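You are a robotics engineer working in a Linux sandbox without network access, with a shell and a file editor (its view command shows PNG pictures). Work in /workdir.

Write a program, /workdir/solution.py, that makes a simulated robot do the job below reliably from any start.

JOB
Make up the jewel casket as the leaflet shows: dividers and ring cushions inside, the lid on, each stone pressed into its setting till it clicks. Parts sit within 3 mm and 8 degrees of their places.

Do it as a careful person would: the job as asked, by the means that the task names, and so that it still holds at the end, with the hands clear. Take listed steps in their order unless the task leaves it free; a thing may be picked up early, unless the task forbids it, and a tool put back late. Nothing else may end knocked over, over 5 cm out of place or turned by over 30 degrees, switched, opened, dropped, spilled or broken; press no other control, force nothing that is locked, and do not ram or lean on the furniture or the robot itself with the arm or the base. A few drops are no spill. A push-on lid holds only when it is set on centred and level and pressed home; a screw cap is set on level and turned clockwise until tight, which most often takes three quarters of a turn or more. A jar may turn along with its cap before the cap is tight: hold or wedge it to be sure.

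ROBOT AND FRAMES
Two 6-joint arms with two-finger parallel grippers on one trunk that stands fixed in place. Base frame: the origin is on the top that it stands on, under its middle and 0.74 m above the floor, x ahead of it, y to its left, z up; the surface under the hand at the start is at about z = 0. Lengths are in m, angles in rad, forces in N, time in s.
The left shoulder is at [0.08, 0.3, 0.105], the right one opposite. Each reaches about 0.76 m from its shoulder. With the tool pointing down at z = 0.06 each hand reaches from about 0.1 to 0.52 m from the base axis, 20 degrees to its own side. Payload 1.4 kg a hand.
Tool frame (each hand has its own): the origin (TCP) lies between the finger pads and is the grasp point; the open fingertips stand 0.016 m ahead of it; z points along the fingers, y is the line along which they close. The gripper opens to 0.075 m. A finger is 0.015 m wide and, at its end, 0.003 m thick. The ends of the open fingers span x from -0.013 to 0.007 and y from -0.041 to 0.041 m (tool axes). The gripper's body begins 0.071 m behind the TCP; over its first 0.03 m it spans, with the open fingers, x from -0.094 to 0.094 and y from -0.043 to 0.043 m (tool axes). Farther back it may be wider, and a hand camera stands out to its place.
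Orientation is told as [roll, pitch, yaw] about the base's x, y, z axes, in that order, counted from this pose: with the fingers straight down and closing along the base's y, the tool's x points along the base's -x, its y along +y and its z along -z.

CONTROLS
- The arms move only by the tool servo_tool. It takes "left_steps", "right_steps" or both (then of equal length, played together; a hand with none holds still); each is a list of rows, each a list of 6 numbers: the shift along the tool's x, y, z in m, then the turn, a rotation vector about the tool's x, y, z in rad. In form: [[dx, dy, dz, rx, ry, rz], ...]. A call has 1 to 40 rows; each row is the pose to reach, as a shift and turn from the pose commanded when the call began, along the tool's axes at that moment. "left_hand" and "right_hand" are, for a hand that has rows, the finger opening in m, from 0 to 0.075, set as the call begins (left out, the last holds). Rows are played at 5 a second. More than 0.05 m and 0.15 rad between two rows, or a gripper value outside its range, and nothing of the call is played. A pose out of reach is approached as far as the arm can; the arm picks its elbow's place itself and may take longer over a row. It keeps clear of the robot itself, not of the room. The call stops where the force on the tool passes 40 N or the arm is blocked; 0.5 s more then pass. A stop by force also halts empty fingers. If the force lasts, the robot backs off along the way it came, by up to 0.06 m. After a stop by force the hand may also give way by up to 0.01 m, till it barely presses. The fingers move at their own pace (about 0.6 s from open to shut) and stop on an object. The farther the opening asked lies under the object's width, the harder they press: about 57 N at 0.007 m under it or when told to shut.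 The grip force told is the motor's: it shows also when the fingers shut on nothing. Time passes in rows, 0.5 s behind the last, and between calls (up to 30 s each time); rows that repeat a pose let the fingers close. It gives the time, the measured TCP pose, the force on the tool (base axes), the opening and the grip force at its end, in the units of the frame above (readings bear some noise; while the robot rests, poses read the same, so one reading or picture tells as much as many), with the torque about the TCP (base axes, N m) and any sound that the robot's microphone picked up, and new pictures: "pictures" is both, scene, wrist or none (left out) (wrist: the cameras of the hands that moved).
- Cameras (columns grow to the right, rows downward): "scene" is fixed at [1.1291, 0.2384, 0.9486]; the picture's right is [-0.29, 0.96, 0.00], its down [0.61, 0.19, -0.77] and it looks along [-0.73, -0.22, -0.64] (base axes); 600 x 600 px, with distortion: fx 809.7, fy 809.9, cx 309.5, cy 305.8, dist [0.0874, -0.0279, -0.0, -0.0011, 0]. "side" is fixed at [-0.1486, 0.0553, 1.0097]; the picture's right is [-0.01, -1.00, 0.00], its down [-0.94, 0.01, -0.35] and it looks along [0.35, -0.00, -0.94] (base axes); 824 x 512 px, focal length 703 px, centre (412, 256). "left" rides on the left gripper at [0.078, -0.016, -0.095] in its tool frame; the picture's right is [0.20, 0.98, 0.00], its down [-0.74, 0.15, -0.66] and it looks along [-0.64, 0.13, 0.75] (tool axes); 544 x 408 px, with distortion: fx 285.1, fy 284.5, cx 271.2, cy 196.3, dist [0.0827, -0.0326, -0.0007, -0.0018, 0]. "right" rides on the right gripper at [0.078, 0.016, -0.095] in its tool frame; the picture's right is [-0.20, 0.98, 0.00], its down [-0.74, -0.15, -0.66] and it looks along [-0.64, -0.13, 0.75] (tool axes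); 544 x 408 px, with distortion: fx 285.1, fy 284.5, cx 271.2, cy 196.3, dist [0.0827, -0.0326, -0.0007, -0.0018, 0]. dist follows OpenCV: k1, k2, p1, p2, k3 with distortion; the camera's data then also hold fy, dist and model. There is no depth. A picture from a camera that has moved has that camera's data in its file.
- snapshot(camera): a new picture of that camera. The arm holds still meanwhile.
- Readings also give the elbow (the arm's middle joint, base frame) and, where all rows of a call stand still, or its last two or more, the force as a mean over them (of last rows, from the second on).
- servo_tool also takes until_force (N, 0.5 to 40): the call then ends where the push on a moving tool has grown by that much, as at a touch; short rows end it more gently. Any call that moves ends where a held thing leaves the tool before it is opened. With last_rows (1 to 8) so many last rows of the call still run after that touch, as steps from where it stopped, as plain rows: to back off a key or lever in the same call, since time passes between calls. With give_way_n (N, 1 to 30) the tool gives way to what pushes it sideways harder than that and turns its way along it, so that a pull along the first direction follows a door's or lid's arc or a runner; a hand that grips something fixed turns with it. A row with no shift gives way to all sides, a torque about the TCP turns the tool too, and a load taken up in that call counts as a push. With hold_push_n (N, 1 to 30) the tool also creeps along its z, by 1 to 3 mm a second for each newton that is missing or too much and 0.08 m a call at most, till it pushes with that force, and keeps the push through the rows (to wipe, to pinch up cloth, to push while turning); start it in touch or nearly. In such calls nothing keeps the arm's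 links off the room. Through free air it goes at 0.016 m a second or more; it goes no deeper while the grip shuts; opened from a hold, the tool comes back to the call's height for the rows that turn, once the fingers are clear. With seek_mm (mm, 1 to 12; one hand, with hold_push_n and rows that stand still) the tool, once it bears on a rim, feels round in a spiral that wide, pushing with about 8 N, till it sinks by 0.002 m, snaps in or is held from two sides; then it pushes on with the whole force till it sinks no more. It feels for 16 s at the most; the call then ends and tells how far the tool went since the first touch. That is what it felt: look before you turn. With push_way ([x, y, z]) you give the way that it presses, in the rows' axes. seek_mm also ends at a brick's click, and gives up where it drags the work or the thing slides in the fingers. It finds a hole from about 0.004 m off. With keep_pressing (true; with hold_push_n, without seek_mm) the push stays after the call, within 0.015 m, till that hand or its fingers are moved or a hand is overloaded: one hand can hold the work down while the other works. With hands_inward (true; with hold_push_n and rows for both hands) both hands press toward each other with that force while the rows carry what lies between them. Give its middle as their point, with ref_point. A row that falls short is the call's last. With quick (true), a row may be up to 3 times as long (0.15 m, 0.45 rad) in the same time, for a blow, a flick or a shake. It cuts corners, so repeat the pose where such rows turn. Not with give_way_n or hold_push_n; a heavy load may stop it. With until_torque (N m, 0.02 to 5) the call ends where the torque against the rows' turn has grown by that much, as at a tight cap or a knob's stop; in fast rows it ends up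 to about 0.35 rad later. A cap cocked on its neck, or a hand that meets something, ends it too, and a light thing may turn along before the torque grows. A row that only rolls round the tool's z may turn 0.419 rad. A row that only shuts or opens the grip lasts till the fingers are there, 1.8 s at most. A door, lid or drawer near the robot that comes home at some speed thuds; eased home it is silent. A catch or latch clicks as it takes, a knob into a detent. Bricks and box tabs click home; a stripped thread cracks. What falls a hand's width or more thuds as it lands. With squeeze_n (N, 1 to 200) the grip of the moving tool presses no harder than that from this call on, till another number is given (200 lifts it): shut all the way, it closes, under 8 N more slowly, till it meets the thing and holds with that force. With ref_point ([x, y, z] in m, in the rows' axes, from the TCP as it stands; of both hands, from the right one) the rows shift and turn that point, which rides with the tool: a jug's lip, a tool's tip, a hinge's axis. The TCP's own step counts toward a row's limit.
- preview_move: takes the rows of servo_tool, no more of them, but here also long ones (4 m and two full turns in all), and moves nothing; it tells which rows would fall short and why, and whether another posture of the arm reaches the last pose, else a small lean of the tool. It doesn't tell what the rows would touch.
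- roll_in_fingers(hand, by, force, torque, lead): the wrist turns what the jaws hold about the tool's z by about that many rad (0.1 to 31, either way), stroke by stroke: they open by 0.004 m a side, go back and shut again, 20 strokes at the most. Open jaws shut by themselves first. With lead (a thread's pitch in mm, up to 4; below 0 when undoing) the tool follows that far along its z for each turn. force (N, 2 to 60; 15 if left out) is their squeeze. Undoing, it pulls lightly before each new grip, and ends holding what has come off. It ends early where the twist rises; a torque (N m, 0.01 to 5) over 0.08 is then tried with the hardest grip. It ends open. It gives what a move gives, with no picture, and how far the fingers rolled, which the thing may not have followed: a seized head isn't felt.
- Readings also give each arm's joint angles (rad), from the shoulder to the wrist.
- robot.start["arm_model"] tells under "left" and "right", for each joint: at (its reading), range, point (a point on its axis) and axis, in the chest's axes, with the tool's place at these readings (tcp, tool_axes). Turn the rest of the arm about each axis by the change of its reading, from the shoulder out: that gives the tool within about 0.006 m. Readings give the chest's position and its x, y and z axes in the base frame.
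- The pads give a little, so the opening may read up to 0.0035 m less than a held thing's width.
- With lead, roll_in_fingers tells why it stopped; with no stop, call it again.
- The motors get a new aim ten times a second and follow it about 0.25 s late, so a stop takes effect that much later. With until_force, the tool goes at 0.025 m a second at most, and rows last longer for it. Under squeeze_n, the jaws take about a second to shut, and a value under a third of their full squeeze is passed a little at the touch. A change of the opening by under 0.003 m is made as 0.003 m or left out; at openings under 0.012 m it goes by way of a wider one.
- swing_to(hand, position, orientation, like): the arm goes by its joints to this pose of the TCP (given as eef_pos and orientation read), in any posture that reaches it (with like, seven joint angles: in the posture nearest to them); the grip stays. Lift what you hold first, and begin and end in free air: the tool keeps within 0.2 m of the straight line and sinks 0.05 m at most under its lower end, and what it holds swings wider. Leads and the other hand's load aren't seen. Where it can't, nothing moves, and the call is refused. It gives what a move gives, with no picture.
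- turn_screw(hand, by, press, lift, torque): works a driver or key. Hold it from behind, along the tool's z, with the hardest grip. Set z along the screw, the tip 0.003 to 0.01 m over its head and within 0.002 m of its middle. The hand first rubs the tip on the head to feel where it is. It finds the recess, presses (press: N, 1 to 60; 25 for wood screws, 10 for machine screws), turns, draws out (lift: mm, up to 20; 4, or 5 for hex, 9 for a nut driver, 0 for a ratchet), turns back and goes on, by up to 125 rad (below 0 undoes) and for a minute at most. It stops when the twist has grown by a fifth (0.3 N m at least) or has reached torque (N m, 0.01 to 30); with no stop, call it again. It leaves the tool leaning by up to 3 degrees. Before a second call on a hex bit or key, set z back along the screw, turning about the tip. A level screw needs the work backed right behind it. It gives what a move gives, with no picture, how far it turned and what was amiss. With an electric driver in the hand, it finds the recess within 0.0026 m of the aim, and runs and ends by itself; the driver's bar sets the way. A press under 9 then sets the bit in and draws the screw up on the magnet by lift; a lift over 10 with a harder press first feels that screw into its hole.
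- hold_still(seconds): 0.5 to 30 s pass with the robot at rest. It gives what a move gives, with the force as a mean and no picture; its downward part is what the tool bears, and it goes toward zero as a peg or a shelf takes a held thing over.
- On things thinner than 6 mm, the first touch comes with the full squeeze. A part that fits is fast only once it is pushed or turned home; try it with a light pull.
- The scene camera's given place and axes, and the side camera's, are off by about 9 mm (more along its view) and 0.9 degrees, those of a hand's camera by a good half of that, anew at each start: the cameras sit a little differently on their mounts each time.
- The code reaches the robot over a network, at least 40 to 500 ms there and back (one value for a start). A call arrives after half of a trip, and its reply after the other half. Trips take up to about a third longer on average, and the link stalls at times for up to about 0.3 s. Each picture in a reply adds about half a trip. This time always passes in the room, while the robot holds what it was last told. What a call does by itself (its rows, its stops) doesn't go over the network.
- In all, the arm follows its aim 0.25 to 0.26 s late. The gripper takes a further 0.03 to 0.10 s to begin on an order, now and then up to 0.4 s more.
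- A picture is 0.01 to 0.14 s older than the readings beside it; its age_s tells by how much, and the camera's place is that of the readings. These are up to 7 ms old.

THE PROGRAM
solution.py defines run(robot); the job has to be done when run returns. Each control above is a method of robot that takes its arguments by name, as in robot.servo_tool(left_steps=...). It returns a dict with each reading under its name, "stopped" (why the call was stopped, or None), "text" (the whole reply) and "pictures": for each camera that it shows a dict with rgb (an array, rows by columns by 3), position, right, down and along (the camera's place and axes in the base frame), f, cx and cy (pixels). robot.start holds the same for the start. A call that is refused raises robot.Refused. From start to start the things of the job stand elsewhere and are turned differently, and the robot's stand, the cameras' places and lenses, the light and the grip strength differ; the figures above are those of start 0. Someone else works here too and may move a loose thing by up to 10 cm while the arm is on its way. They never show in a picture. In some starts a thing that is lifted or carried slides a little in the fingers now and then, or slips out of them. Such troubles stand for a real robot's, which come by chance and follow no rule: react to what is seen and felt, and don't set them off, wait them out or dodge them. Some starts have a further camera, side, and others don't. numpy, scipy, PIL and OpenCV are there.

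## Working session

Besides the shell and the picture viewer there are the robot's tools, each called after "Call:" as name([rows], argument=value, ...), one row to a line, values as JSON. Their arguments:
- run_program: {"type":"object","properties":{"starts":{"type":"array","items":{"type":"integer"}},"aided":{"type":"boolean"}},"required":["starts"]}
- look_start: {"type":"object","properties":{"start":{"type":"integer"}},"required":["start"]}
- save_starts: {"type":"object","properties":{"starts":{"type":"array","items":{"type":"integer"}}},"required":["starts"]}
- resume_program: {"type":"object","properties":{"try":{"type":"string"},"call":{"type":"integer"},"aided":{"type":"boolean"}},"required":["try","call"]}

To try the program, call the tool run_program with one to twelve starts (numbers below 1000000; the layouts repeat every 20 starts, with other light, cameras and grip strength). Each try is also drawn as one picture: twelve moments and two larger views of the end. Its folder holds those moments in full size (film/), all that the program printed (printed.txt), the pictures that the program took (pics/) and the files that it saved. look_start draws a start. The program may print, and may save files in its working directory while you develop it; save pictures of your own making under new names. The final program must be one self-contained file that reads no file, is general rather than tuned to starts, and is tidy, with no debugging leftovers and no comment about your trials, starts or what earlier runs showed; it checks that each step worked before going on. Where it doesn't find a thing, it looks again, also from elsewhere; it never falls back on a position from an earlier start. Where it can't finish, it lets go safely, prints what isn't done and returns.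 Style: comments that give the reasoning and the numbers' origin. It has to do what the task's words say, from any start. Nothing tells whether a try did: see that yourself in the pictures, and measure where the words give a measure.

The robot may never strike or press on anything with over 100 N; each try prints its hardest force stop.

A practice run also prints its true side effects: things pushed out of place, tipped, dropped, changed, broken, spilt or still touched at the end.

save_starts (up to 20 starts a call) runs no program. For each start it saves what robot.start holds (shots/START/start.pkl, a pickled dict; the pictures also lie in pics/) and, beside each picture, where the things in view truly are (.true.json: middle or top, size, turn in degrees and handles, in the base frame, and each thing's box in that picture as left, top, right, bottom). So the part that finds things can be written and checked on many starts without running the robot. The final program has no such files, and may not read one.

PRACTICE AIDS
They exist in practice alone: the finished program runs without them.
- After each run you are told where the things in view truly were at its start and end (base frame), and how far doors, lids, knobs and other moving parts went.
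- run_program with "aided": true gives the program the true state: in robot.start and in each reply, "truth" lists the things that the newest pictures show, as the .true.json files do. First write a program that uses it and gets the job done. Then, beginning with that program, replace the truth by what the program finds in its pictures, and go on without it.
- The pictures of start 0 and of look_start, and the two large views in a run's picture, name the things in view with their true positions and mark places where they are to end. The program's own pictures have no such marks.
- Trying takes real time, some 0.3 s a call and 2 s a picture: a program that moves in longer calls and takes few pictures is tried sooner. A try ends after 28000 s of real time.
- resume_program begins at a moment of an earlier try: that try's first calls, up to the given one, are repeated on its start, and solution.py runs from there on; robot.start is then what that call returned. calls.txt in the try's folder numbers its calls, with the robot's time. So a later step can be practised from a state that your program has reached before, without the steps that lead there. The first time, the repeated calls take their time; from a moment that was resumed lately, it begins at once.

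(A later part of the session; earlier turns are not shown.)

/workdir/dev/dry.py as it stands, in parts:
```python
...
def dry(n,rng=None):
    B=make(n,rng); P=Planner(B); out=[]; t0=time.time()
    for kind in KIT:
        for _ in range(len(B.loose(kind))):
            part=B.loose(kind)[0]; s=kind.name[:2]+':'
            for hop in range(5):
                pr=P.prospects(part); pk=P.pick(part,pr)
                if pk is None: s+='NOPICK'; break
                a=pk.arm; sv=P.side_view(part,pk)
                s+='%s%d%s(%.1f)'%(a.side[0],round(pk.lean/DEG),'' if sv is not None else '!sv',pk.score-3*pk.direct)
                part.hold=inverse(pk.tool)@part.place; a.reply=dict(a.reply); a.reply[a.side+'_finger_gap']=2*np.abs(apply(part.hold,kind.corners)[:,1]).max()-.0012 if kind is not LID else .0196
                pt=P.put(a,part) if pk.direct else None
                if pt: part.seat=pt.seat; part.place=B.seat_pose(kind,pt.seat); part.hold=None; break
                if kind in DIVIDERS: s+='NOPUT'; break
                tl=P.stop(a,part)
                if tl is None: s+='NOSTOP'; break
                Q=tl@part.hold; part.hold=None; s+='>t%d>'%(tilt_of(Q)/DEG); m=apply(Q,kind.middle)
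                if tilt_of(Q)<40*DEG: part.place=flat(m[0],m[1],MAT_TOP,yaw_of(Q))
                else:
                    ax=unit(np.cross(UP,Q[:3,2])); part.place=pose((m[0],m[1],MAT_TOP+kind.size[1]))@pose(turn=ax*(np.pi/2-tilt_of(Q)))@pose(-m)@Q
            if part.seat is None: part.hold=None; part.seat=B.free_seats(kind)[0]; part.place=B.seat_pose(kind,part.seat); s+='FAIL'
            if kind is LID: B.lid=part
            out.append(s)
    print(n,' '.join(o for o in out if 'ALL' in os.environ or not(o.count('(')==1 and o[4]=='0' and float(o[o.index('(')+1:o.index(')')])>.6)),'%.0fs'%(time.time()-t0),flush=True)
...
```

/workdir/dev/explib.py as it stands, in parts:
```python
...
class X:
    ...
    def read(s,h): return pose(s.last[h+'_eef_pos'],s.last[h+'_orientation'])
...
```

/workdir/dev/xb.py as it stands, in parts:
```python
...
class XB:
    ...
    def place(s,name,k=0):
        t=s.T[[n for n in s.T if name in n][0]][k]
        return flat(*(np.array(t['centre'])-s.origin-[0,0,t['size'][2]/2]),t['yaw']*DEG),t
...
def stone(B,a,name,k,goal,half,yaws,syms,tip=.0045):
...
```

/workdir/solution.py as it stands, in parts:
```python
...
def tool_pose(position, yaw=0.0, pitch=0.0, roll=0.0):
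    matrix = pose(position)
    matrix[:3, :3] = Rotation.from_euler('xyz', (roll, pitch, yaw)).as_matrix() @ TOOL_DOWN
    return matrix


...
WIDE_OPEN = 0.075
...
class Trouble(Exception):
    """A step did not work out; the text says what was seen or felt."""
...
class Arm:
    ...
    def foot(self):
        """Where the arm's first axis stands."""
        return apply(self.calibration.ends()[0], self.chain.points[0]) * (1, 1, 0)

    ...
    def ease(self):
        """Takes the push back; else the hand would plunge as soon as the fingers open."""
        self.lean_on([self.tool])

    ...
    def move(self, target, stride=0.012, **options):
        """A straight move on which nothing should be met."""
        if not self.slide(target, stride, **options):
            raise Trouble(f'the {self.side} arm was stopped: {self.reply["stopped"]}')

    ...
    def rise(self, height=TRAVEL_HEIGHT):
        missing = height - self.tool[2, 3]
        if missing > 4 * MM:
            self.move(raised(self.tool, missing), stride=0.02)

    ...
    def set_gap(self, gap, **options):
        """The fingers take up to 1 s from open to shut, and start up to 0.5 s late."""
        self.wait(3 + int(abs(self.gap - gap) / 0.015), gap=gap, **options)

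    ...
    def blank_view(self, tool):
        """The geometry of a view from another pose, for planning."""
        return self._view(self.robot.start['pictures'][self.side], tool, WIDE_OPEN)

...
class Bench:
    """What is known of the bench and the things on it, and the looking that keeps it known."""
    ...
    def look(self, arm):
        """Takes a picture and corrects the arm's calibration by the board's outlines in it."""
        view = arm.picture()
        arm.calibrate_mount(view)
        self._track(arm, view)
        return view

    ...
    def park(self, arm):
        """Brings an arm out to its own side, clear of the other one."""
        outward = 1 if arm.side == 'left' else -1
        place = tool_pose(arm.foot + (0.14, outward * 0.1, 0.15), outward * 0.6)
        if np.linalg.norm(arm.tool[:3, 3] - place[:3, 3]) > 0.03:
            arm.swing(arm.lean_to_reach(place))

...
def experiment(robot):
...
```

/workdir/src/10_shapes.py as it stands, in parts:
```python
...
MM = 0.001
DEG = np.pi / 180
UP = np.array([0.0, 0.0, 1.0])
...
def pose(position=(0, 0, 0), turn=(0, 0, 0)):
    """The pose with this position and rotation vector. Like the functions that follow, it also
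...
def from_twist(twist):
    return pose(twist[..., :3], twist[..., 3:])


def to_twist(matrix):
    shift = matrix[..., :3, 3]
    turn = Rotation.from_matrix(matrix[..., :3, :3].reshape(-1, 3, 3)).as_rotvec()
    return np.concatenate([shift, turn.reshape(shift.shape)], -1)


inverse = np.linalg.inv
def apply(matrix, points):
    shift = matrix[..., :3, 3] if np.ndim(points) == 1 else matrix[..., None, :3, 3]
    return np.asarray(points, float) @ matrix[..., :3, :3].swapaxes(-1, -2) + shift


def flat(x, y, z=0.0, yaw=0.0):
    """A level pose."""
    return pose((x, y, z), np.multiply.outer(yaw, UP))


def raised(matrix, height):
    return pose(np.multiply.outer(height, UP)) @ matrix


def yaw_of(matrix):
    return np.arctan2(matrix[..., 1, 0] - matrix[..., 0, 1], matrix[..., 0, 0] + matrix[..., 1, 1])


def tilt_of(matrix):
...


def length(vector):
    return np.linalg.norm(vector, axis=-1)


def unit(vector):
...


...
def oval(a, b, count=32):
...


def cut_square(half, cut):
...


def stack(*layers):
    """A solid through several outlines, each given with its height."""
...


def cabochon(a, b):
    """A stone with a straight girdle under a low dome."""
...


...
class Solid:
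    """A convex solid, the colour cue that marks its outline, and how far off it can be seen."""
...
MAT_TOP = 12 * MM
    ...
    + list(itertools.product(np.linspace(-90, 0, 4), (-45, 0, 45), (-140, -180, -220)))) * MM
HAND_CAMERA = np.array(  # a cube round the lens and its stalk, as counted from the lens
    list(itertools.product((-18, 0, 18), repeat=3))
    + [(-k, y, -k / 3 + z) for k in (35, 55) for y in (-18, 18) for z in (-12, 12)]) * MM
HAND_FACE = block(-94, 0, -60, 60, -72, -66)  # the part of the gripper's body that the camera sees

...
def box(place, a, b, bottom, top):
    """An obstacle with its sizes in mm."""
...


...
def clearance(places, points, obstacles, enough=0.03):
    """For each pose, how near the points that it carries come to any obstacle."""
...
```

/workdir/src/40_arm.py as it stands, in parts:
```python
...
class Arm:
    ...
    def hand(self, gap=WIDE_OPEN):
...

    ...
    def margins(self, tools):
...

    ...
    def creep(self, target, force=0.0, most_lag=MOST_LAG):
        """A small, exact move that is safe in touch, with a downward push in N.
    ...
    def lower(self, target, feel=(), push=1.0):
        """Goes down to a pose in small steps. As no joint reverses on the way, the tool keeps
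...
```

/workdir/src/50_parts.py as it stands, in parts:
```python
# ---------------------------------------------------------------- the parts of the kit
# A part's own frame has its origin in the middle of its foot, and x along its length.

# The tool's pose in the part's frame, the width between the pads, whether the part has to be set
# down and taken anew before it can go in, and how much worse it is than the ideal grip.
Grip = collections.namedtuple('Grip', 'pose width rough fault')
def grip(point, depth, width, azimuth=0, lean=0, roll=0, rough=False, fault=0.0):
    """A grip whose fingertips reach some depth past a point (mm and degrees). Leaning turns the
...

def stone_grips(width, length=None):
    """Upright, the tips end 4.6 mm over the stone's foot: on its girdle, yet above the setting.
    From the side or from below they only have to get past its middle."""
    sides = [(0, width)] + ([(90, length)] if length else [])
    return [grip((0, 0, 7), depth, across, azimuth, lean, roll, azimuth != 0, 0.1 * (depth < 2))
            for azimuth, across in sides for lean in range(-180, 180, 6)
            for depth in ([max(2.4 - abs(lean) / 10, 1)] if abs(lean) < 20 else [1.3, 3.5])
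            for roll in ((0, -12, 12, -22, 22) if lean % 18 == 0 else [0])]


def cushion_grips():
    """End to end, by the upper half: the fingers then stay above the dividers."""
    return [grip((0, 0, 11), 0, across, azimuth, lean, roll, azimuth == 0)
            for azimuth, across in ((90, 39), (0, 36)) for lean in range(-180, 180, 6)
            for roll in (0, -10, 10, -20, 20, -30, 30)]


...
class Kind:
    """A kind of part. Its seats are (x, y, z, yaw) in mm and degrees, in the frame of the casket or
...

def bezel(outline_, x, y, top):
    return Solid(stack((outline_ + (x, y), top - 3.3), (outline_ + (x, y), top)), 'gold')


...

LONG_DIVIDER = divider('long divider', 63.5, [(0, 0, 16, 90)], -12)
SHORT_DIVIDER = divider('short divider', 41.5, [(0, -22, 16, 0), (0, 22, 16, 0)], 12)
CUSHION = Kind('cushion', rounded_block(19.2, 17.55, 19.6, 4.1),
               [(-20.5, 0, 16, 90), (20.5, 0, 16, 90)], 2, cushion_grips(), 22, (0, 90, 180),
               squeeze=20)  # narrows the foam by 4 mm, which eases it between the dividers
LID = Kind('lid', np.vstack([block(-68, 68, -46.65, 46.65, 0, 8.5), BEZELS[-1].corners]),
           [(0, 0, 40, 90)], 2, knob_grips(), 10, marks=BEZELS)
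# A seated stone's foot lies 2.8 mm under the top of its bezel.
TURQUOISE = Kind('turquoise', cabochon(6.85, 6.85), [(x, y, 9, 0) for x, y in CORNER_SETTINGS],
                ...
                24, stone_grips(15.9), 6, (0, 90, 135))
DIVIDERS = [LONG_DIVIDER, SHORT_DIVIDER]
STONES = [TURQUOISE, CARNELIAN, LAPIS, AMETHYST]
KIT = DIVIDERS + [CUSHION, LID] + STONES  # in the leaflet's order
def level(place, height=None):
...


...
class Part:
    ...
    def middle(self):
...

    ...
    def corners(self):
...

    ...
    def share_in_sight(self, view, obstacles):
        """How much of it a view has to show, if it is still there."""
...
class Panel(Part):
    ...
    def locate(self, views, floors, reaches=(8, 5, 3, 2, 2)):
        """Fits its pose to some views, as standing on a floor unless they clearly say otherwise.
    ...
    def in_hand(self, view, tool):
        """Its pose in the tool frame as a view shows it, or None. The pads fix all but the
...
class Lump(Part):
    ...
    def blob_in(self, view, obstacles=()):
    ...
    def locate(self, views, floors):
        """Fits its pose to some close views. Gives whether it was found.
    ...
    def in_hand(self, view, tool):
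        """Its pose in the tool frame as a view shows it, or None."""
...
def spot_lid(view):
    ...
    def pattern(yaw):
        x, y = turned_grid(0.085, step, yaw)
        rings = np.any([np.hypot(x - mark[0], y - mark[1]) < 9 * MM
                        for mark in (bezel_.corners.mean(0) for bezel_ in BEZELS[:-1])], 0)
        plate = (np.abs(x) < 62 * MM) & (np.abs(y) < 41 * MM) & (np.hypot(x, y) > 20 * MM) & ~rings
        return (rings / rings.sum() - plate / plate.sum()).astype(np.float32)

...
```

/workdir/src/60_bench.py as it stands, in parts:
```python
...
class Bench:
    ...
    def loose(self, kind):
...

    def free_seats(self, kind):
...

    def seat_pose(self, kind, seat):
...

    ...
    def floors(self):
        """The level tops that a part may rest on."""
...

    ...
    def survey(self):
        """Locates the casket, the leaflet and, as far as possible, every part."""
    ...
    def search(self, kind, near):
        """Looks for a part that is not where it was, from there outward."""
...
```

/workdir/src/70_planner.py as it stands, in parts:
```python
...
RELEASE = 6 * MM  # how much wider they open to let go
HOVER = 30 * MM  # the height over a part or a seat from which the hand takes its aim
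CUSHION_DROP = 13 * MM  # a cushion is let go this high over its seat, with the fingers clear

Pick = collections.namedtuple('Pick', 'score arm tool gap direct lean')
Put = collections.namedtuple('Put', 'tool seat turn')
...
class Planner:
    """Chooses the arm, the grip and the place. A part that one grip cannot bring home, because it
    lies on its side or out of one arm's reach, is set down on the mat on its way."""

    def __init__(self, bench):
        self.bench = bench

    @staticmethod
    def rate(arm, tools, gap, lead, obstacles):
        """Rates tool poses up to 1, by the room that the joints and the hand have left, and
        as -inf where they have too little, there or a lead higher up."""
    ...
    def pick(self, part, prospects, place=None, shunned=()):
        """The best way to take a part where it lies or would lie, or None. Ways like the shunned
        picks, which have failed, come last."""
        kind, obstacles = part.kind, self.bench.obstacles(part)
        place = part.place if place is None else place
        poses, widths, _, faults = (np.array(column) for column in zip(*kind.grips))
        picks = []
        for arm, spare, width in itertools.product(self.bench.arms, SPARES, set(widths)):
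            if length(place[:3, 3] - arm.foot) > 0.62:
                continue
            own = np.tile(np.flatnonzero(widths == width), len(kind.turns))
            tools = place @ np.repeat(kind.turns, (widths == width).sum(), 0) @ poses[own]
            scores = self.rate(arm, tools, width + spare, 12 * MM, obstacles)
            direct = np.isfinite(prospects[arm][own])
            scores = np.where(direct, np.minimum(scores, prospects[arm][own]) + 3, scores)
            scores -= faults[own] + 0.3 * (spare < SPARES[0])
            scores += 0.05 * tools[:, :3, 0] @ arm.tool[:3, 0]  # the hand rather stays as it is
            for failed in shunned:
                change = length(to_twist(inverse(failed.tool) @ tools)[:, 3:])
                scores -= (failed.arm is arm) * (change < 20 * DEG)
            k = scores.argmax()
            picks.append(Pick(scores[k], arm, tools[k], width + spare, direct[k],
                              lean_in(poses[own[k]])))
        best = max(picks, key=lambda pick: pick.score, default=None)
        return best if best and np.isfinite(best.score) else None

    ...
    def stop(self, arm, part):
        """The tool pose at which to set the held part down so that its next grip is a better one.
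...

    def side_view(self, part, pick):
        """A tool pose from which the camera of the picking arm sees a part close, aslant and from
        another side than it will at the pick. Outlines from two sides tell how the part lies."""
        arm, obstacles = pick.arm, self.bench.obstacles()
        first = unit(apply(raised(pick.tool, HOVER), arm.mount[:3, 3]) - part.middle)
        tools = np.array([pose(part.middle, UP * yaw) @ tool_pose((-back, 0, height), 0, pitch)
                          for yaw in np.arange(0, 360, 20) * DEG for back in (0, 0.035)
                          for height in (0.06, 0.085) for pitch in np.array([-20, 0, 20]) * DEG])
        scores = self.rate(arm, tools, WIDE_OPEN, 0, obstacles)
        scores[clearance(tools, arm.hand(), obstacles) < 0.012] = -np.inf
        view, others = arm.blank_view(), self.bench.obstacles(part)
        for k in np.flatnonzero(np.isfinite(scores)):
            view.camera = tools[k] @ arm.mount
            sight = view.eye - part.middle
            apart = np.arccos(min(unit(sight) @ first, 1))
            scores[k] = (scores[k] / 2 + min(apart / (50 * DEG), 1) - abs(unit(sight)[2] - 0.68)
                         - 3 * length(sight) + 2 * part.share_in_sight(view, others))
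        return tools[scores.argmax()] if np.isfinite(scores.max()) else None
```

```bash
cd /workdir; python3 - <<'E'
p='/workdir/src/10_shapes.py'; s=open(p).read()
old=s[s.index("HAND_CAMERA = np.array("):s.index("HAND_FACE =")]
new='''HAND_CAMERA = np.array(  # its housing and stalk, as counted from the lens
    list(itertools.product((0, 17, 35), (-18, 0, 18), (0, -19, -38)))
    + list(itertools.product((-25, -50), (-18, 18), (-15, -35)))) * MM
'''
s=s.replace(old,new); open(p,'w').write(s)
p='/workdir/src/50_parts.py'; s=open(p).read()
old=s[s.index("def stone_grips("):s.index("def cushion_grips(")]
new='''def stone_grips(corners, turns):
    """Upright, the tips end 4.6 mm over the stone's foot: on its girdle, yet above the setting.
    From the side or from below they only have to get past its middle. Only a grip across the
    flats is exact; the others serve to get a stone out of a tight place or on to its foot."""
    grips = []
    for azimuth in range(0, 360 // turns, 15):
        width = round(np.ptp(apply(flat(0, 0, 0, -azimuth * DEG), corners)[:, 1]) / MM)
        square = azimuth % 90 == 0
        grips += [grip((0, 0, 7), depth, width, azimuth, lean, roll, azimuth != 0,
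                       0.1 * (depth < 2) + 0.3 * (not square))
                  for lean in range(-180, 180, 6 if square else 18)
                  for depth in ([max(2.4 - abs(lean) / 10, 1)] if abs(lean) < 20 else [1.3, 3.5])
                  for roll in ((0, -12, 12, -22, 22) if square and lean % 18 == 0 else [0])]
    return grips


'''
s=s.replace(old,new)
old=s[s.index("# A seated stone's foot lies"):s.index("DIVIDERS = [")]
new='''TURQUOISE = stone('turquoise', cabochon(6.85, 6.85), CORNER_SETTINGS, 24)
CARNELIAN = stone('carnelian', cabochon(11, 6.9), OVAL_SETTINGS, 2)
LAPIS = stone('lapis', stack((cut_square(7.08, 1.85), 0), (cut_square(7.08, 1.85), 8.8),
                             (cut_square(3.1, 0.8), 14)), SQUARE_SETTINGS, 4, (0, 90, 135, 180))
AMETHYST = stone('amethyst', cabochon(7.95, 7.95), [(0, 0)], 24, top=KNOB_TOP)
'''
s=s.replace(old,new)
old=s[s.index("def bezel(outline_"):s.index("LONG_DIVIDER = ")]
new='''def stone(name, corners, settings, turns, rests=(0, 90, 135), top=BEZEL_TOP):
    """A seated stone's foot lies 2.8 mm under the top of its bezel."""
    return Kind(name, corners, [(x, y, top - 2.8, 0) for x, y in settings], turns,
                stone_grips(corners, turns), 6, rests)


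def bezel(shape, middle, top=BEZEL_TOP):
    return Solid(stack((shape + middle, top - 3.3), (shape + middle, top)), 'gold')


CORNER_SETTINGS = list(itertools.product((-50, 50), (-29, 29)))
OVAL_SETTINGS, SQUARE_SETTINGS = [(0, -30), (0, 30)], [(-36, 0), (36, 0)]
BEZELS = ([bezel(oval(8.6, 8.6), middle) for middle in CORNER_SETTINGS]
          + [bezel(oval(12.56, 8.6), middle) for middle in OVAL_SETTINGS]
          + [bezel(cut_square(8.63, 2.4), middle) for middle in SQUARE_SETTINGS]
          + [bezel(oval(9.5, 9.5), (0, 0), KNOB_TOP)])

'''
s=s.replace(old,new)
s=s.replace('''# A part's own frame has its origin in the middle of its foot, and x along its length.
''','''# A part's own frame has its origin in the middle of its foot, and x along its length.

BEZEL_TOP, KNOB_TOP = 11.8, 29.8  # mm over the lid's foot
''')
s=s.replace('''        rings = np.any([np.hypot(x - mark[0], y - mark[1]) < 9 * MM
                        for mark in (bezel_.corners.mean(0) for bezel_ in BEZELS[:-1])], 0)
''','''        rings = np.any([np.hypot(x / MM - u, y / MM - v) < 9
                        for u, v in CORNER_SETTINGS + OVAL_SETTINGS + SQUARE_SETTINGS], 0)
''')
open(p,'w').write(s)
p='/workdir/src/70_planner.py'; s=open(p).read()
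s=s.replace('''            scores += 0.05 * tools[:, :3, 0] @ arm.tool[:3, 0]  # the hand rather stays as it is
            for failed in shunned:
                change = length(to_twist(inverse(failed.tool) @ tools)[:, 3:])
                scores -= (failed.arm is arm) * (change < 20 * DEG)
''','''            scores -= 0.12 * np.minimum(angle_between(arm.tool, tools), 1)  # saves turning about
            for failed in shunned:
                scores -= (failed.arm is arm) * (angle_between(failed.tool, tools) < 20 * DEG)
''')
old=s[s.index("    def side_view("):]
new='''    def side_view(self, arm, part, eyes):
        """A tool pose from which the camera sees a part close, aslant, and from another side than
        the given eyes do. Outlines from two sides tell how the part lies."""
        obstacles, others = self.bench.obstacles(), self.bench.obstacles(part)
        tools = np.array([pose(part.middle, UP * yaw) @ tool_pose((-back, 0, height), 0, pitch)
                          for yaw in np.arange(0, 360, 20) * DEG for back in (0, 0.035)
                          for height in (0.06, 0.085) for pitch in np.array([-20, 0, 20]) * DEG])
        scores = self.rate(arm, tools, WIDE_OPEN, 0, obstacles)
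        scores[clearance(tools, arm.hand(), obstacles) < 0.012] = -np.inf
        view = arm.blank_view()
        for k in np.flatnonzero(np.isfinite(scores)):
            view.camera = tools[k] @ arm.mount
            sight = view.eye - part.middle
            apart = min([length(unit(sight) - unit(eye - part.middle)) for eye in eyes] + [0.85])
            scores[k] = (scores[k] / 2 + apart - abs(unit(sight)[2] - 0.68) - 3 * length(sight)
                         + 2 * part.share_in_sight(view, others))
        if not np.isfinite(scores.max()):
            raise Trouble(f'no camera gets near the {part.kind.name}')
        return tools[scores.argmax()]
'''
s=s.replace(old,new); open(p,'w').write(s)
p='/workdir/src/10_shapes.py'; s=open(p).read()
s=s.replace('''def length(vector):''','''def angle_between(first, second):
    trace = (first[..., :3, :3] * second[..., :3, :3]).sum((-1, -2))
    return np.arccos(np.clip((trace - 1) / 2, -1, 1))


def length(vector):''')
open(p,'w').write(s)
p='/workdir/dev/dry.py'; s=open(p).read()
s=s.replace("sv=P.side_view(part,pk)","sv=P.side_view(a,part,[apply(raised(pk.tool,HOVER),a.mount[:3,3])])")
open(p,'w').write(s)
E
cat > src/80_job.py <<'E'


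# ---------------------------------------------------------------- the job

ATTEMPTS = 7  # for each part
ALL_ROUND = [np.r_[way, 0] for radius in (1.2, 2.5) for way in oval(radius, radius, 8)[[0, 4, 2, 6, 1, 5, 3, 7]] * MM]


class Job:
    """Fits the parts one by one. Each is taken, brought to its seat, put in and checked."""

    def __init__(self, robot):
        self.bench = Bench(robot)
        self.planner = Planner(self.bench)
        self.last = None  # the part that was last worked on
        self.shunned = []

    def make_up(self):
        self.bench.survey()
        for kind in KIT:
            while self.bench.free_seats(kind):
                self._fit_one(kind)

    def _fit_one(self, kind):
        self.shunned, failures, stops = [], 0, 0
        while failures < ATTEMPTS and stops < ATTEMPTS:
            try:
                arm, part, direct = self._take(kind)
                put = self.planner.put(arm, part) if direct else None
                if put is None:
                    stops += 1
                    self._set_down(arm, part)
                else:
                    self._put_in(arm, part, put)
                    print(f'{kind.name}: fitted')
                    return
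            except Trouble as trouble:
                print(f'{kind.name}: {trouble}')
                failures += 1
                self.free_hands()
        raise Trouble(f'the {kind.name} could not be fitted')

    # ------------------------------------------------------------ taking a part

    def _next_part(self, kind):
        near = np.zeros(3) if self.last is None else self.last.middle
        if not self.bench.loose(kind):
            self.bench.search(kind, near)
        return min(self.bench.loose(kind), key=lambda part: length(part.middle - near))

    def _take(self, kind):
        """Looks at a part from the side and then from over the grip, until the grip that is best
        for what the views show is the one that the hand is over. Then takes it."""
        bench, views = self.bench, []
        part = self.last = self._next_part(kind)
        note('take', None, None, kind=kind.name, at=part.middle * 1e3)  #D
        prospects = self.planner.prospects(part)
        arm = min(bench.arms, key=lambda arm: length(arm.foot - part.middle))
        for _ in range(7):
            pick = self.planner.pick(part, prospects, shunned=self.shunned)
            eyes = [view.eye for view in views]
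            if pick:
                arm, over = pick.arm, raised(pick.tool, HOVER)
                note('  pick', arm, over, score=round(pick.score, 2), lean=round(pick.lean / DEG), gap=pick.gap * 1e3, part=part)  #D
                if (len(views) > 1 and length(over[:3, 3] - arm.tool[:3, 3]) < 12 * MM
                        and angle_between(over, arm.tool) < 25 * DEG and abs(arm.gap - pick.gap) < 2.5 * MM):
                    self.shunned.append(pick)
                    return arm, part, self._grasp(pick, part) and pick.direct
                eyes.append(apply(over, arm.mount[:3, 3]))
            if pick and views:
                bench.go(arm, over, gap=pick.gap)
            else:
                bench.go(arm, self.planner.side_view(arm, part, eyes), gap=WIDE_OPEN)
            views.append(bench.look(arm))
            if part not in bench.parts:
                raise Trouble('it is no longer where it was')
            if not part.locate(views[-3:], bench.floors()):
                views = views[-1:] if part.locate(views[-1:], bench.floors()) else []
        raise Trouble('no sure grip was found')

    def _grasp(self, pick, part):
        """Closes the fingers on a part and lifts it. Gives whether it lies flat between them."""
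        arm = pick.arm
        arm.move(raised(pick.tool, 11 * MM), stride=0.01)
        if arm.lower(pick.tool) > 1.5 * MM:
            raise Trouble('the fingers came down on something')
        arm.ease()
        # Closing centres the part between the pads; along them, it stays where it lay.
        offset = to_twist(inverse(arm.tool) @ pick.tool) * (1, 0, 1, 0, 1, 0)
        arm.set_gap(0, squeeze_n=part.kind.squeeze)
        note('  closed', arm, pick.tool, gap=round(arm.gap * 1e3, 1), width=pick.width * 1e3)  #D
        if arm.gap < 0.4 * pick.width:
            raise Trouble('the fingers closed on nothing')
        arm.load, part.hold = part, from_twist(offset) @ inverse(pick.tool) @ part.place
        arm.move(raised(arm.tool, 20 * MM), stride=0.006)
        return arm.gap < pick.width + 0.5 * MM

    def _check_hold(self, arm, part):
        """Looks, and compares the part in the fingers with how it was taken."""
        view = self.bench.look(arm)
        seen = part.in_hand(view, arm.tool)
        note('  hold', None, None, part=part, slid=None if seen is None else np.r_[(apply(seen, part.kind.middle) - apply(part.hold, part.kind.middle)) * 1e3, to_twist(seen @ inverse(part.hold))[3:] / DEG])  #D
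        if seen is not None and part.kind in (LID, CUSHION):
            part.hold = seen

    def _let_go(self, arm):
        """Opens the fingers a little, and rises."""
        arm.ease()
        part, arm.load = arm.load, None
        part.place, part.hold, part.seen_from = arm.tool @ part.hold, None, np.inf
        arm.set_gap(max(arm.gap + RELEASE + 4 * MM * (part.kind is CUSHION), 0.013), squeeze_n=200)
        arm.move(raised(arm.tool, HOVER), stride=0.008)

    def _set_down(self, arm, part):
        """Sets a part on a free place of the mat, to be taken anew."""
        tool = self.planner.stop(arm, part)
        if tool is None:
            raise Trouble('there is no place to set it down')
        note('set down', arm, tool, tilt=round(tilt_of(tool @ part.hold) / DEG))  #D
        self.bench.go(arm, raised(tool, HOVER))
        self._check_hold(arm, part)
        tool = raised(tool, MAT_TOP - apply(tool @ part.hold, part.kind.corners)[:, 2].min())
        arm.move(raised(tool, 8 * MM), stride=0.01)
        arm.lower(raised(tool, -MM))
        self._let_go(arm)
        if tilt_of(part.place) < 40 * DEG:
            part.place = level(part.place, MAT_TOP)
        self.shunned = []
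        self.bench.look(arm)

    def free_hands(self):
        """After trouble: gets rid of what is held without dropping it, and rises."""
        for arm in self.bench.arms:
            arm.ease()
            part = arm.load
            if part is not None and arm.gap < MM:
                arm.load, part.hold = None, None
                self.bench.parts.remove(part)
            elif part is not None:
                arm.rise()
                self._set_down(arm, part)
            if arm.gap < 0.013:
                arm.set_gap(0.013)
            arm.rise()

    # ------------------------------------------------------------ putting a part in

    def _put_in(self, arm, part, put):
        kind, bench = part.kind, self.bench

        def tool_at(height, along=0.0, pitch=0.0):
            """The tool's pose with the part this far from its seat, by the newest view."""
            return (bench.seat_pose(kind, put.seat) @ put.turn
                    @ pose((along, 0, height), (0, pitch, 0)) @ inverse(part.hold))

        note('put', arm, put.tool, seat=put.seat)  #D
        start = kind.lead + CUSHION_DROP * (kind is CUSHION)
        bench.go(arm, tool_at(start + 0.025))
        self._check_hold(arm, part)
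        arm.move(tool_at(start + 9 * MM), stride=0.008)
        self._check_hold(arm, part)
        if kind in DIVIDERS:
            self._slot_divider(arm, part, tool_at)
        elif kind is CUSHION:
            if arm.lower(tool_at(CUSHION_DROP), ALL_ROUND) > 3 * MM:
                raise Trouble('it does not go in between the dividers')
        elif kind is LID:
            if arm.lower(tool_at(0), ALL_ROUND) > 2 * MM:
                raise Trouble('it does not go into the rim')
            for force in (6, 12, 12, 6):
                arm.creep(tool_at(0), force)
        else:
            self._snap_stone(arm, tool_at(0))
        note('  in', arm, tool_at(0))  #D
        self._let_go(arm)
        self._confirm(arm, part, put)

    def _slot_divider(self, arm, part, tool_at):
        """The divider is only 1 mm shorter than the casket, and the rim has no chamfer. So one end
        dips in first and is pushed to its wall; then the other end is sure to clear the rim.
        Further down, the ends find their slots between the ribs, again one after the other.
        Heights are counted from the seat: the rim is 30 mm over it, and the ribs 21.7 mm."""
        dip = 2.5 * MM / part.kind.size[0]
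        end = max((1, -1), key=lambda end: arm.margins(tool_at(33 * MM, 0, end * dip)))
        across = tool_at(0)[:3, 1]
        feel = [across * shift * MM for shift in (1.2, -1.2, 2.4, -2.4)]
        if arm.lower(tool_at(29 * MM, -2.5 * MM * end, end * dip)) > 1.5 * MM:
            raise Trouble('it does not clear the rim')
        for along in (0, 2, 3.5, 3.5):
            arm.creep(tool_at(29 * MM, along * MM * end, end * dip))
            note('      wall', arm, tool_at(29 * MM, 0, end * dip))  #D
        if arm.lower(tool_at(25.5 * MM, 2 * MM * end, end * dip / 3)) > 1.5 * MM:
            raise Trouble('it does not clear the rim')
        # With that end at its wall, the divider is half a millimetre off the middle.
        shift = (inverse(tool_at(0) @ part.hold) @ arm.tool @ part.hold)[0, 3] - 0.5 * MM * end
        part.hold = part.hold @ pose((-shift, 0, 0))
        arm.ease()
        self.bench.look(arm)
        for height, pitch, push in ((20.5, end * dip * 0.8, 1), (16, 0, 1), (0, 0, 3)):
            if arm.lower(tool_at(height * MM, 0, pitch), feel, push) > 2 * MM:
                raise Trouble('it does not go into its slots')

    def _snap_stone(self, arm, seated):
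        """Lowers a stone into the mouth of its setting, 1.8 mm over the seat, and presses harder and
        harder until it clicks. The robot stops at 40 N."""
        arm.heard = ''
        arm.lower(raised(seated, 1.5 * MM))
        for aside in [np.zeros(3)] + ALL_ROUND[:8]:
            for force in (3, 8, 13, 18, 23, 28, 33):
                arm.creep(pose(aside) @ seated, force, RUBBING_LAG if force < 5 else MOST_LAG)
                note('      press', arm, seated, force=force, heard=arm.heard)  #D
                if 'snap' in arm.heard:
                    return
        raise Trouble('it does not click')

    def _confirm(self, arm, part, put):
        """Counts a part as fitted once touch or sight shows it in its seat."""
        kind, bench = part.kind, self.bench
        seat = bench.seat_pose(kind, put.seat) @ put.turn
        if kind in DIVIDERS or kind is CUSHION:
            part.place = seat
            excess = self._press_top(arm, part)
            note('  top', None, None, excess=round(excess * 1e3, 1))  #D
            if abs(excess) > 2.2 * MM:
                raise Trouble(f'its top is {excess / MM:.0f} mm off')
        elif kind is LID:
            view = bench.look(arm)
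            if not part.locate([view], [box(seat, 1, 1, -1, 0)]):
                raise Trouble('it is not to be seen on the casket')
            note('  lid', None, None, off=to_twist(inverse(seat) @ part.place) * np.r_[[1e3] * 3, [1 / DEG] * 3])  #D
            if length(part.place[:3, 3] - seat[:3, 3]) > 2.5 * MM or angle_between(part.place, seat) > 2 * DEG:
                raise Trouble('it does not sit in the rim')
            bench.lid, seat = part, part.place
        part.seat, part.place = put.seat, seat
        if kind is not LID:
            view = bench.look(arm)
            note('  done', None, None, part=part)  #D
            if kind in STONES and part.blob_in(view) is None:
                part.seat = None
                raise Trouble('it is not to be seen in its setting')

    def _press_top(self, arm, part):
        """Presses a part home with the fingertips. Gives how much higher than due its top is."""
        arm.set_gap(0.016 if part.kind is CUSHION else 0)
        top = part.place[2, 3] + part.kind.size[2]
        tool = arm.tool
        tool = raised(tool, top - apply(tool, arm.hand(arm.gap))[:, 2].min())
        arm.move(raised(tool, 9 * MM), stride=0.01)
        arm.lower(raised(tool, -4 * MM), push=3)
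        excess = arm.tool[2, 3] - tool[2, 3]
        arm.ease()
        arm.move(raised(arm.tool, HOVER), stride=0.01)
        return excess

    def undone(self):
        return [f'{len(self.bench.free_seats(kind))} x {kind.name}'
                for kind in KIT if self.bench.free_seats(kind)]


def run(robot):
    job = Job(robot)
    try:
        job.make_up()
    except (Trouble, robot.Refused) as trouble:
        print(f'Stopped, because {trouble}. Not fitted: {", ".join(job.undone())}.')
    try:
        job.free_hands()
        for arm in job.bench.arms:
            job.bench.park(arm)
    except (Trouble, robot.Refused) as trouble:
        print(f'The hands could not withdraw fully, because {trouble}.')
E
python3 - <<'E'
p='/workdir/src/70_planner.py'; s=open(p).read()
s=s.replace("'score arm tool gap direct lean'","'score arm tool width gap direct lean'").replace("picks.append(Pick(scores[k], arm, tools[k], width + spare, direct[k],","picks.append(Pick(scores[k], arm, tools[k], width, width + spare, direct[k],")
open(p,'w').write(s)
E
cat > dev/build.sh <<'E'
#!/bin/bash
# usage: build.sh [dev tail file]; none -> final
cd /workdir
if [ -z "$1" ]; then cat src/[0-9]*.py | grep -v '  #D$' > solution.py; else cat src/[0-9]*.py dev/trace.py dev/$1.py > solution.py; fi
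python3 -m py_compile solution.py && wc -l solution.py
E
cat > dev/trace.py <<'E'


import pickle, traceback, time
np.set_printoptions(suppress=True,linewidth=250,precision=1,floatmode='fixed')
class Logged:
    def __init__(s,r): s.r=r; s.start=r.start; s.Refused=r.Refused; s.log=[('start',{},r.start,'')]; s.tag=''; s.truth=r.start.get('truth'); s.origin=None
    def __getattr__(s,n):
        def f(**k):
            o=getattr(s.r,n)(**k); s.log.append((n,k,o,s.tag))
            if o.get('pictures') and 'truth' in o: s.truth=o['truth']
            if o.get('stopped') or o.get('heard'): note('!!',None,None,stopped=o.get('stopped'),heard=o.get('heard'))
            return o
        return f
def note(tag,arm,target,**k):
    s='%4d %s'%(len(LOG.log)-1,tag)
    if arm is not None:
        t=arm.tool; s+=' %s d%s r%s'%(arm.side[0],(t[:3,3]-target[:3,3])*1e3,to_twist(t@inverse(target))[3:]/DEG)
        if tag.startswith('      '): s+=' F%s'%np.array(arm.reply[arm.side+'_ft_force'])
        else: s+=' at%s'%np.round(t[:3,3]*1e3).astype(int)
    p=k.pop('part',None)
    if p is not None:
        s+=' est%s y%.0f t%.0f'%(p.middle*1e3,yaw_of(p.place)/DEG,tilt_of(p.place)/DEG)
        T=[t for t in LOG.truth or [] if p.kind.name in t['name']]
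        if T and LOG.origin is not None:
            t=min(T,key=lambda t:length(t['centre']-LOG.origin-p.middle)); s+=' true%s y%.0f t%.0f'%(np.round((t['centre']-LOG.origin)*1e3).astype(int),t['yaw'],t['tilt'])
    TRACE.write(s+''.join(' %s=%s'%i for i in k.items())+'\n'); TRACE.flush()
_print=print
def print(*a):
    note('** '+' '.join(map(str,a)),None,None)
    if 'fitted' not in str(a[0]) or 'Stopped' in str(a[0]): _print(len(LOG.log)-1,*a)
_look=Bench.look
def _logged_look(s,arm):
    v=_look(s,arm); VIEWS[len(LOG.log)-1]=dict(side=arm.side,camera=v.camera,tool=arm.tool,gap=arm.gap,gain=arm.gain,parts=[(p.kind.name,p.place,p.hold,p.seat) for p in s.parts],casket=s.casket); return v
Bench.look=_logged_look
_run=run
def run(robot):
    global LOG,TRACE,VIEWS
    LOG=Logged(robot); t=time.process_time(); TRACE=open('trace.txt','w'); VIEWS={}
    L=[u for u in robot.start.get('truth') or [] if 'long' in u['name']]
    if L: LOG.origin=np.array(L[0]['centre'])+[.085,-.2,-.023]
    try: experiment(LOG)
    except Exception: _print(traceback.format_exc()[-1200:])
    _print('calls',len(LOG.log),'pics',sum(len(l[2].get('pictures') or ()) for l in LOG.log),'cpu %.0f'%(time.process_time()-t))
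    import cv2
    for l in LOG.log:
        for h,p in (l[2].get('pictures') or {}).items(): p.pop('rgb',None) if h in('scene','side') else p.update(rgb=cv2.imencode('.png',p['rgb'])[1])
    pickle.dump((LOG.log,VIEWS,LOG.origin),open('log.pkl','wb'))
E
echo 'experiment=_run' > dev/full.py; bash dev/build.sh full; df -h /workdir | tail -1; du -sh runs; timeout 200 python3 dev/dry.py 0 5
```

```text
2220 solution.py
/dev/vda        252G  2.4G   79G   3% /
809M	runs
0 sh:l0(0.4) sh:l0(0.4) tu:r6(0.6) tu:l0(0.4) ca:r0(0.5) ca:r18(-1.0)>t0>r0(0.5) am:r54(-0.1)>t11>r0(1.0) 13s
5 sh:r0(0.4) sh:r0(0.4) cu:l6(0.5) tu:r42(-1.1)>t0>r0(1.0) tu:r0(0.4) ca:l6(-0.5) ca:r0(0.3) 10s
```

```bash
cd /workdir; ls -la . src dev runs | head -100; wc -l src/*
```

```text
.:
total 156
drwxr-xr-x 10 agent agent   4096 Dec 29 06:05 .
drwxr-xr-x 22 root  root    4096 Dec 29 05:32 ..
drwxr-xr-x  2 agent agent   4096 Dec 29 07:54 __pycache__
drwxr-xr-x  2 agent agent   4096 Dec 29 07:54 dev
drwxr-xr-x  2 agent agent   4096 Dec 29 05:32 pics
drwxr-xr-x 23 agent agent   4096 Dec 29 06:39 runs
drwxr-xr-x 22 agent agent   4096 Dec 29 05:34 shots
-rw-r--r--  1 agent agent 111971 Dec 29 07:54 solution.py
drwxr-xr-x  2 agent agent   4096 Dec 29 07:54 src
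drwxr-xr-x  3 agent agent   4096 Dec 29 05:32 start0
drwxr-xr-x  3 agent agent   4096 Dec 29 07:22 tmp

dev:
total 132
drwxr-xr-x  2 agent agent 4096 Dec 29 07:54 .
drwxr-xr-x 10 agent agent 4096 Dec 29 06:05 ..
-rw-r--r--  1 agent agent 6308 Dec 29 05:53 ba.py
-rwxr-xr-x  1 agent agent  264 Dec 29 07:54 build.sh
-rw-r--r--  1 agent agent 1262 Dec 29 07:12 common.py
-rw-r--r--  1 agent agent  708 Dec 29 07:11 data.py
-rw-r--r--  1 agent agent 3425 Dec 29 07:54 dry.py
-rw-r--r--  1 agent agent 1694 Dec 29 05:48 e1.py
-rw-r--r--  1 agent agent 2722 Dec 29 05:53 edge.py
-rw-r--r--  1 agent agent 2253 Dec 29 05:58 err2.py
-rw-r--r--  1 agent agent 2486 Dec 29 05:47 errm.py
-rw-r--r--  1 agent agent 2647 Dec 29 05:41 explib.py
-rw-r--r--  1 agent agent 4727 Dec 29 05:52 fing.py
-rw-r--r--  1 agent agent 1355 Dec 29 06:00 fric.py
-rw-r--r--  1 agent agent   16 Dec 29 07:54 full.py
-rw-r--r--  1 agent agent 1989 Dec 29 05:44 geo.py
-rw-r--r--  1 agent agent 1685 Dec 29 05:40 kin0.py
-rw-r--r--  1 agent agent  800 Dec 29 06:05 logtail.py
-rw-r--r--  1 agent agent  666 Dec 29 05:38 mont.py
-rw-r--r--  1 agent agent  659 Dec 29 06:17 pics.py
-rw-r--r--  1 agent agent 2309 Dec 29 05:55 poses.py
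-rw-r--r--  1 agent agent 2633 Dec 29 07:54 trace.py
-rw-r--r--  1 agent agent 9238 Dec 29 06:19 x.py
-rw-r--r--  1 agent agent 3586 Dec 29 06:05 x1.py
-rw-r--r--  1 agent agent  403 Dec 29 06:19 x2.py
-rw-r--r--  1 agent agent 2092 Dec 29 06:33 x3.py
-rw-r--r--  1 agent agent 8835 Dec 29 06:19 xb.py

runs:
total 92
drwxr-xr-x 23 agent agent 4096 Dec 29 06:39 .
drwxr-xr-x 10 agent agent 4096 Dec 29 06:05 ..
drwxr-xr-x  4 agent agent 4096 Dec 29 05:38 002_start2
drwxr-xr-x  4 agent agent 4096 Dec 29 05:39 003_start0
drwxr-xr-x  4 agent agent 4096 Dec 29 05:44 004_start0
drwxr-xr-x  4 agent agent 4096 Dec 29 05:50 005_start10
drwxr-xr-x  4 agent agent 4096 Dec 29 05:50 005_start15
drwxr-xr-x  4 agent agent 4096 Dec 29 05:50 005_start3
drwxr-xr-x  4 agent agent 4096 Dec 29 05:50 005_start4
drwxr-xr-x  4 agent agent 4096 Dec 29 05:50 005_start5
drwxr-xr-x  4 agent agent 4096 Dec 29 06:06 006_start3
drwxr-xr-x  4 agent agent 4096 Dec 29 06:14 007_start0
drwxr-xr-x  4 agent agent 4096 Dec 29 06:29 008_start8
drwxr-xr-x  4 agent agent 4096 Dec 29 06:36 009_start0
drwxr-xr-x  4 agent agent 4096 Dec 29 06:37 009_start10
drwxr-xr-x  4 agent agent 4096 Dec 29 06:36 009_start12
drwxr-xr-x  4 agent agent 4096 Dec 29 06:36 009_start4
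drwxr-xr-x  4 agent agent 4096 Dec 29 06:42 010_start15
drwxr-xr-x  4 agent agent 4096 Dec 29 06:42 010_start19
drwxr-xr-x  4 agent agent 4096 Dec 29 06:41 010_start2
drwxr-xr-x  4 agent agent 4096 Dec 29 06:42 010_start5
drwxr-xr-x  4 agent agent 4096 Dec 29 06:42 010_start6
drwxr-xr-x  4 agent agent 4096 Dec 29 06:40 010_start7

src:
total 136
drwxr-xr-x  2 agent agent  4096 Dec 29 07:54 .
drwxr-xr-x 10 agent agent  4096 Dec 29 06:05 ..
-rw-r--r--  1 agent agent 10503 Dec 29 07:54 10_shapes.py
-rw-r--r--  1 agent agent 14894 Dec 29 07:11 20_vision.py
-rw-r--r--  1 agent agent  7207 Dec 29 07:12 25_blobs.py
-rw-r--r--  1 agent agent  8460 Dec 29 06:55 30_model.py
-rw-r--r--  1 agent agent 13961 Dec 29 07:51 40_arm.py
-rw-r--r--  1 agent agent 18387 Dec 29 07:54 50_parts.py
-rw-r--r--  1 agent agent 12736 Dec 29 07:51 60_bench.py
-rw-r--r--  1 agent agent 10220 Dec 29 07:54 70_planner.py
-rw-r--r--  1 agent agent 12954 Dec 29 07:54 80_job.py
   250 src/10_shapes.py
   297 src/20_vision.py
   139 src/25_blobs.py
   166 src/30_model.py
   277 src/40_arm.py
   346 src/50_parts.py
   254 src/60_bench.py
   172 src/70_planner.py
   271 src/80_job.py
  2172 total
```

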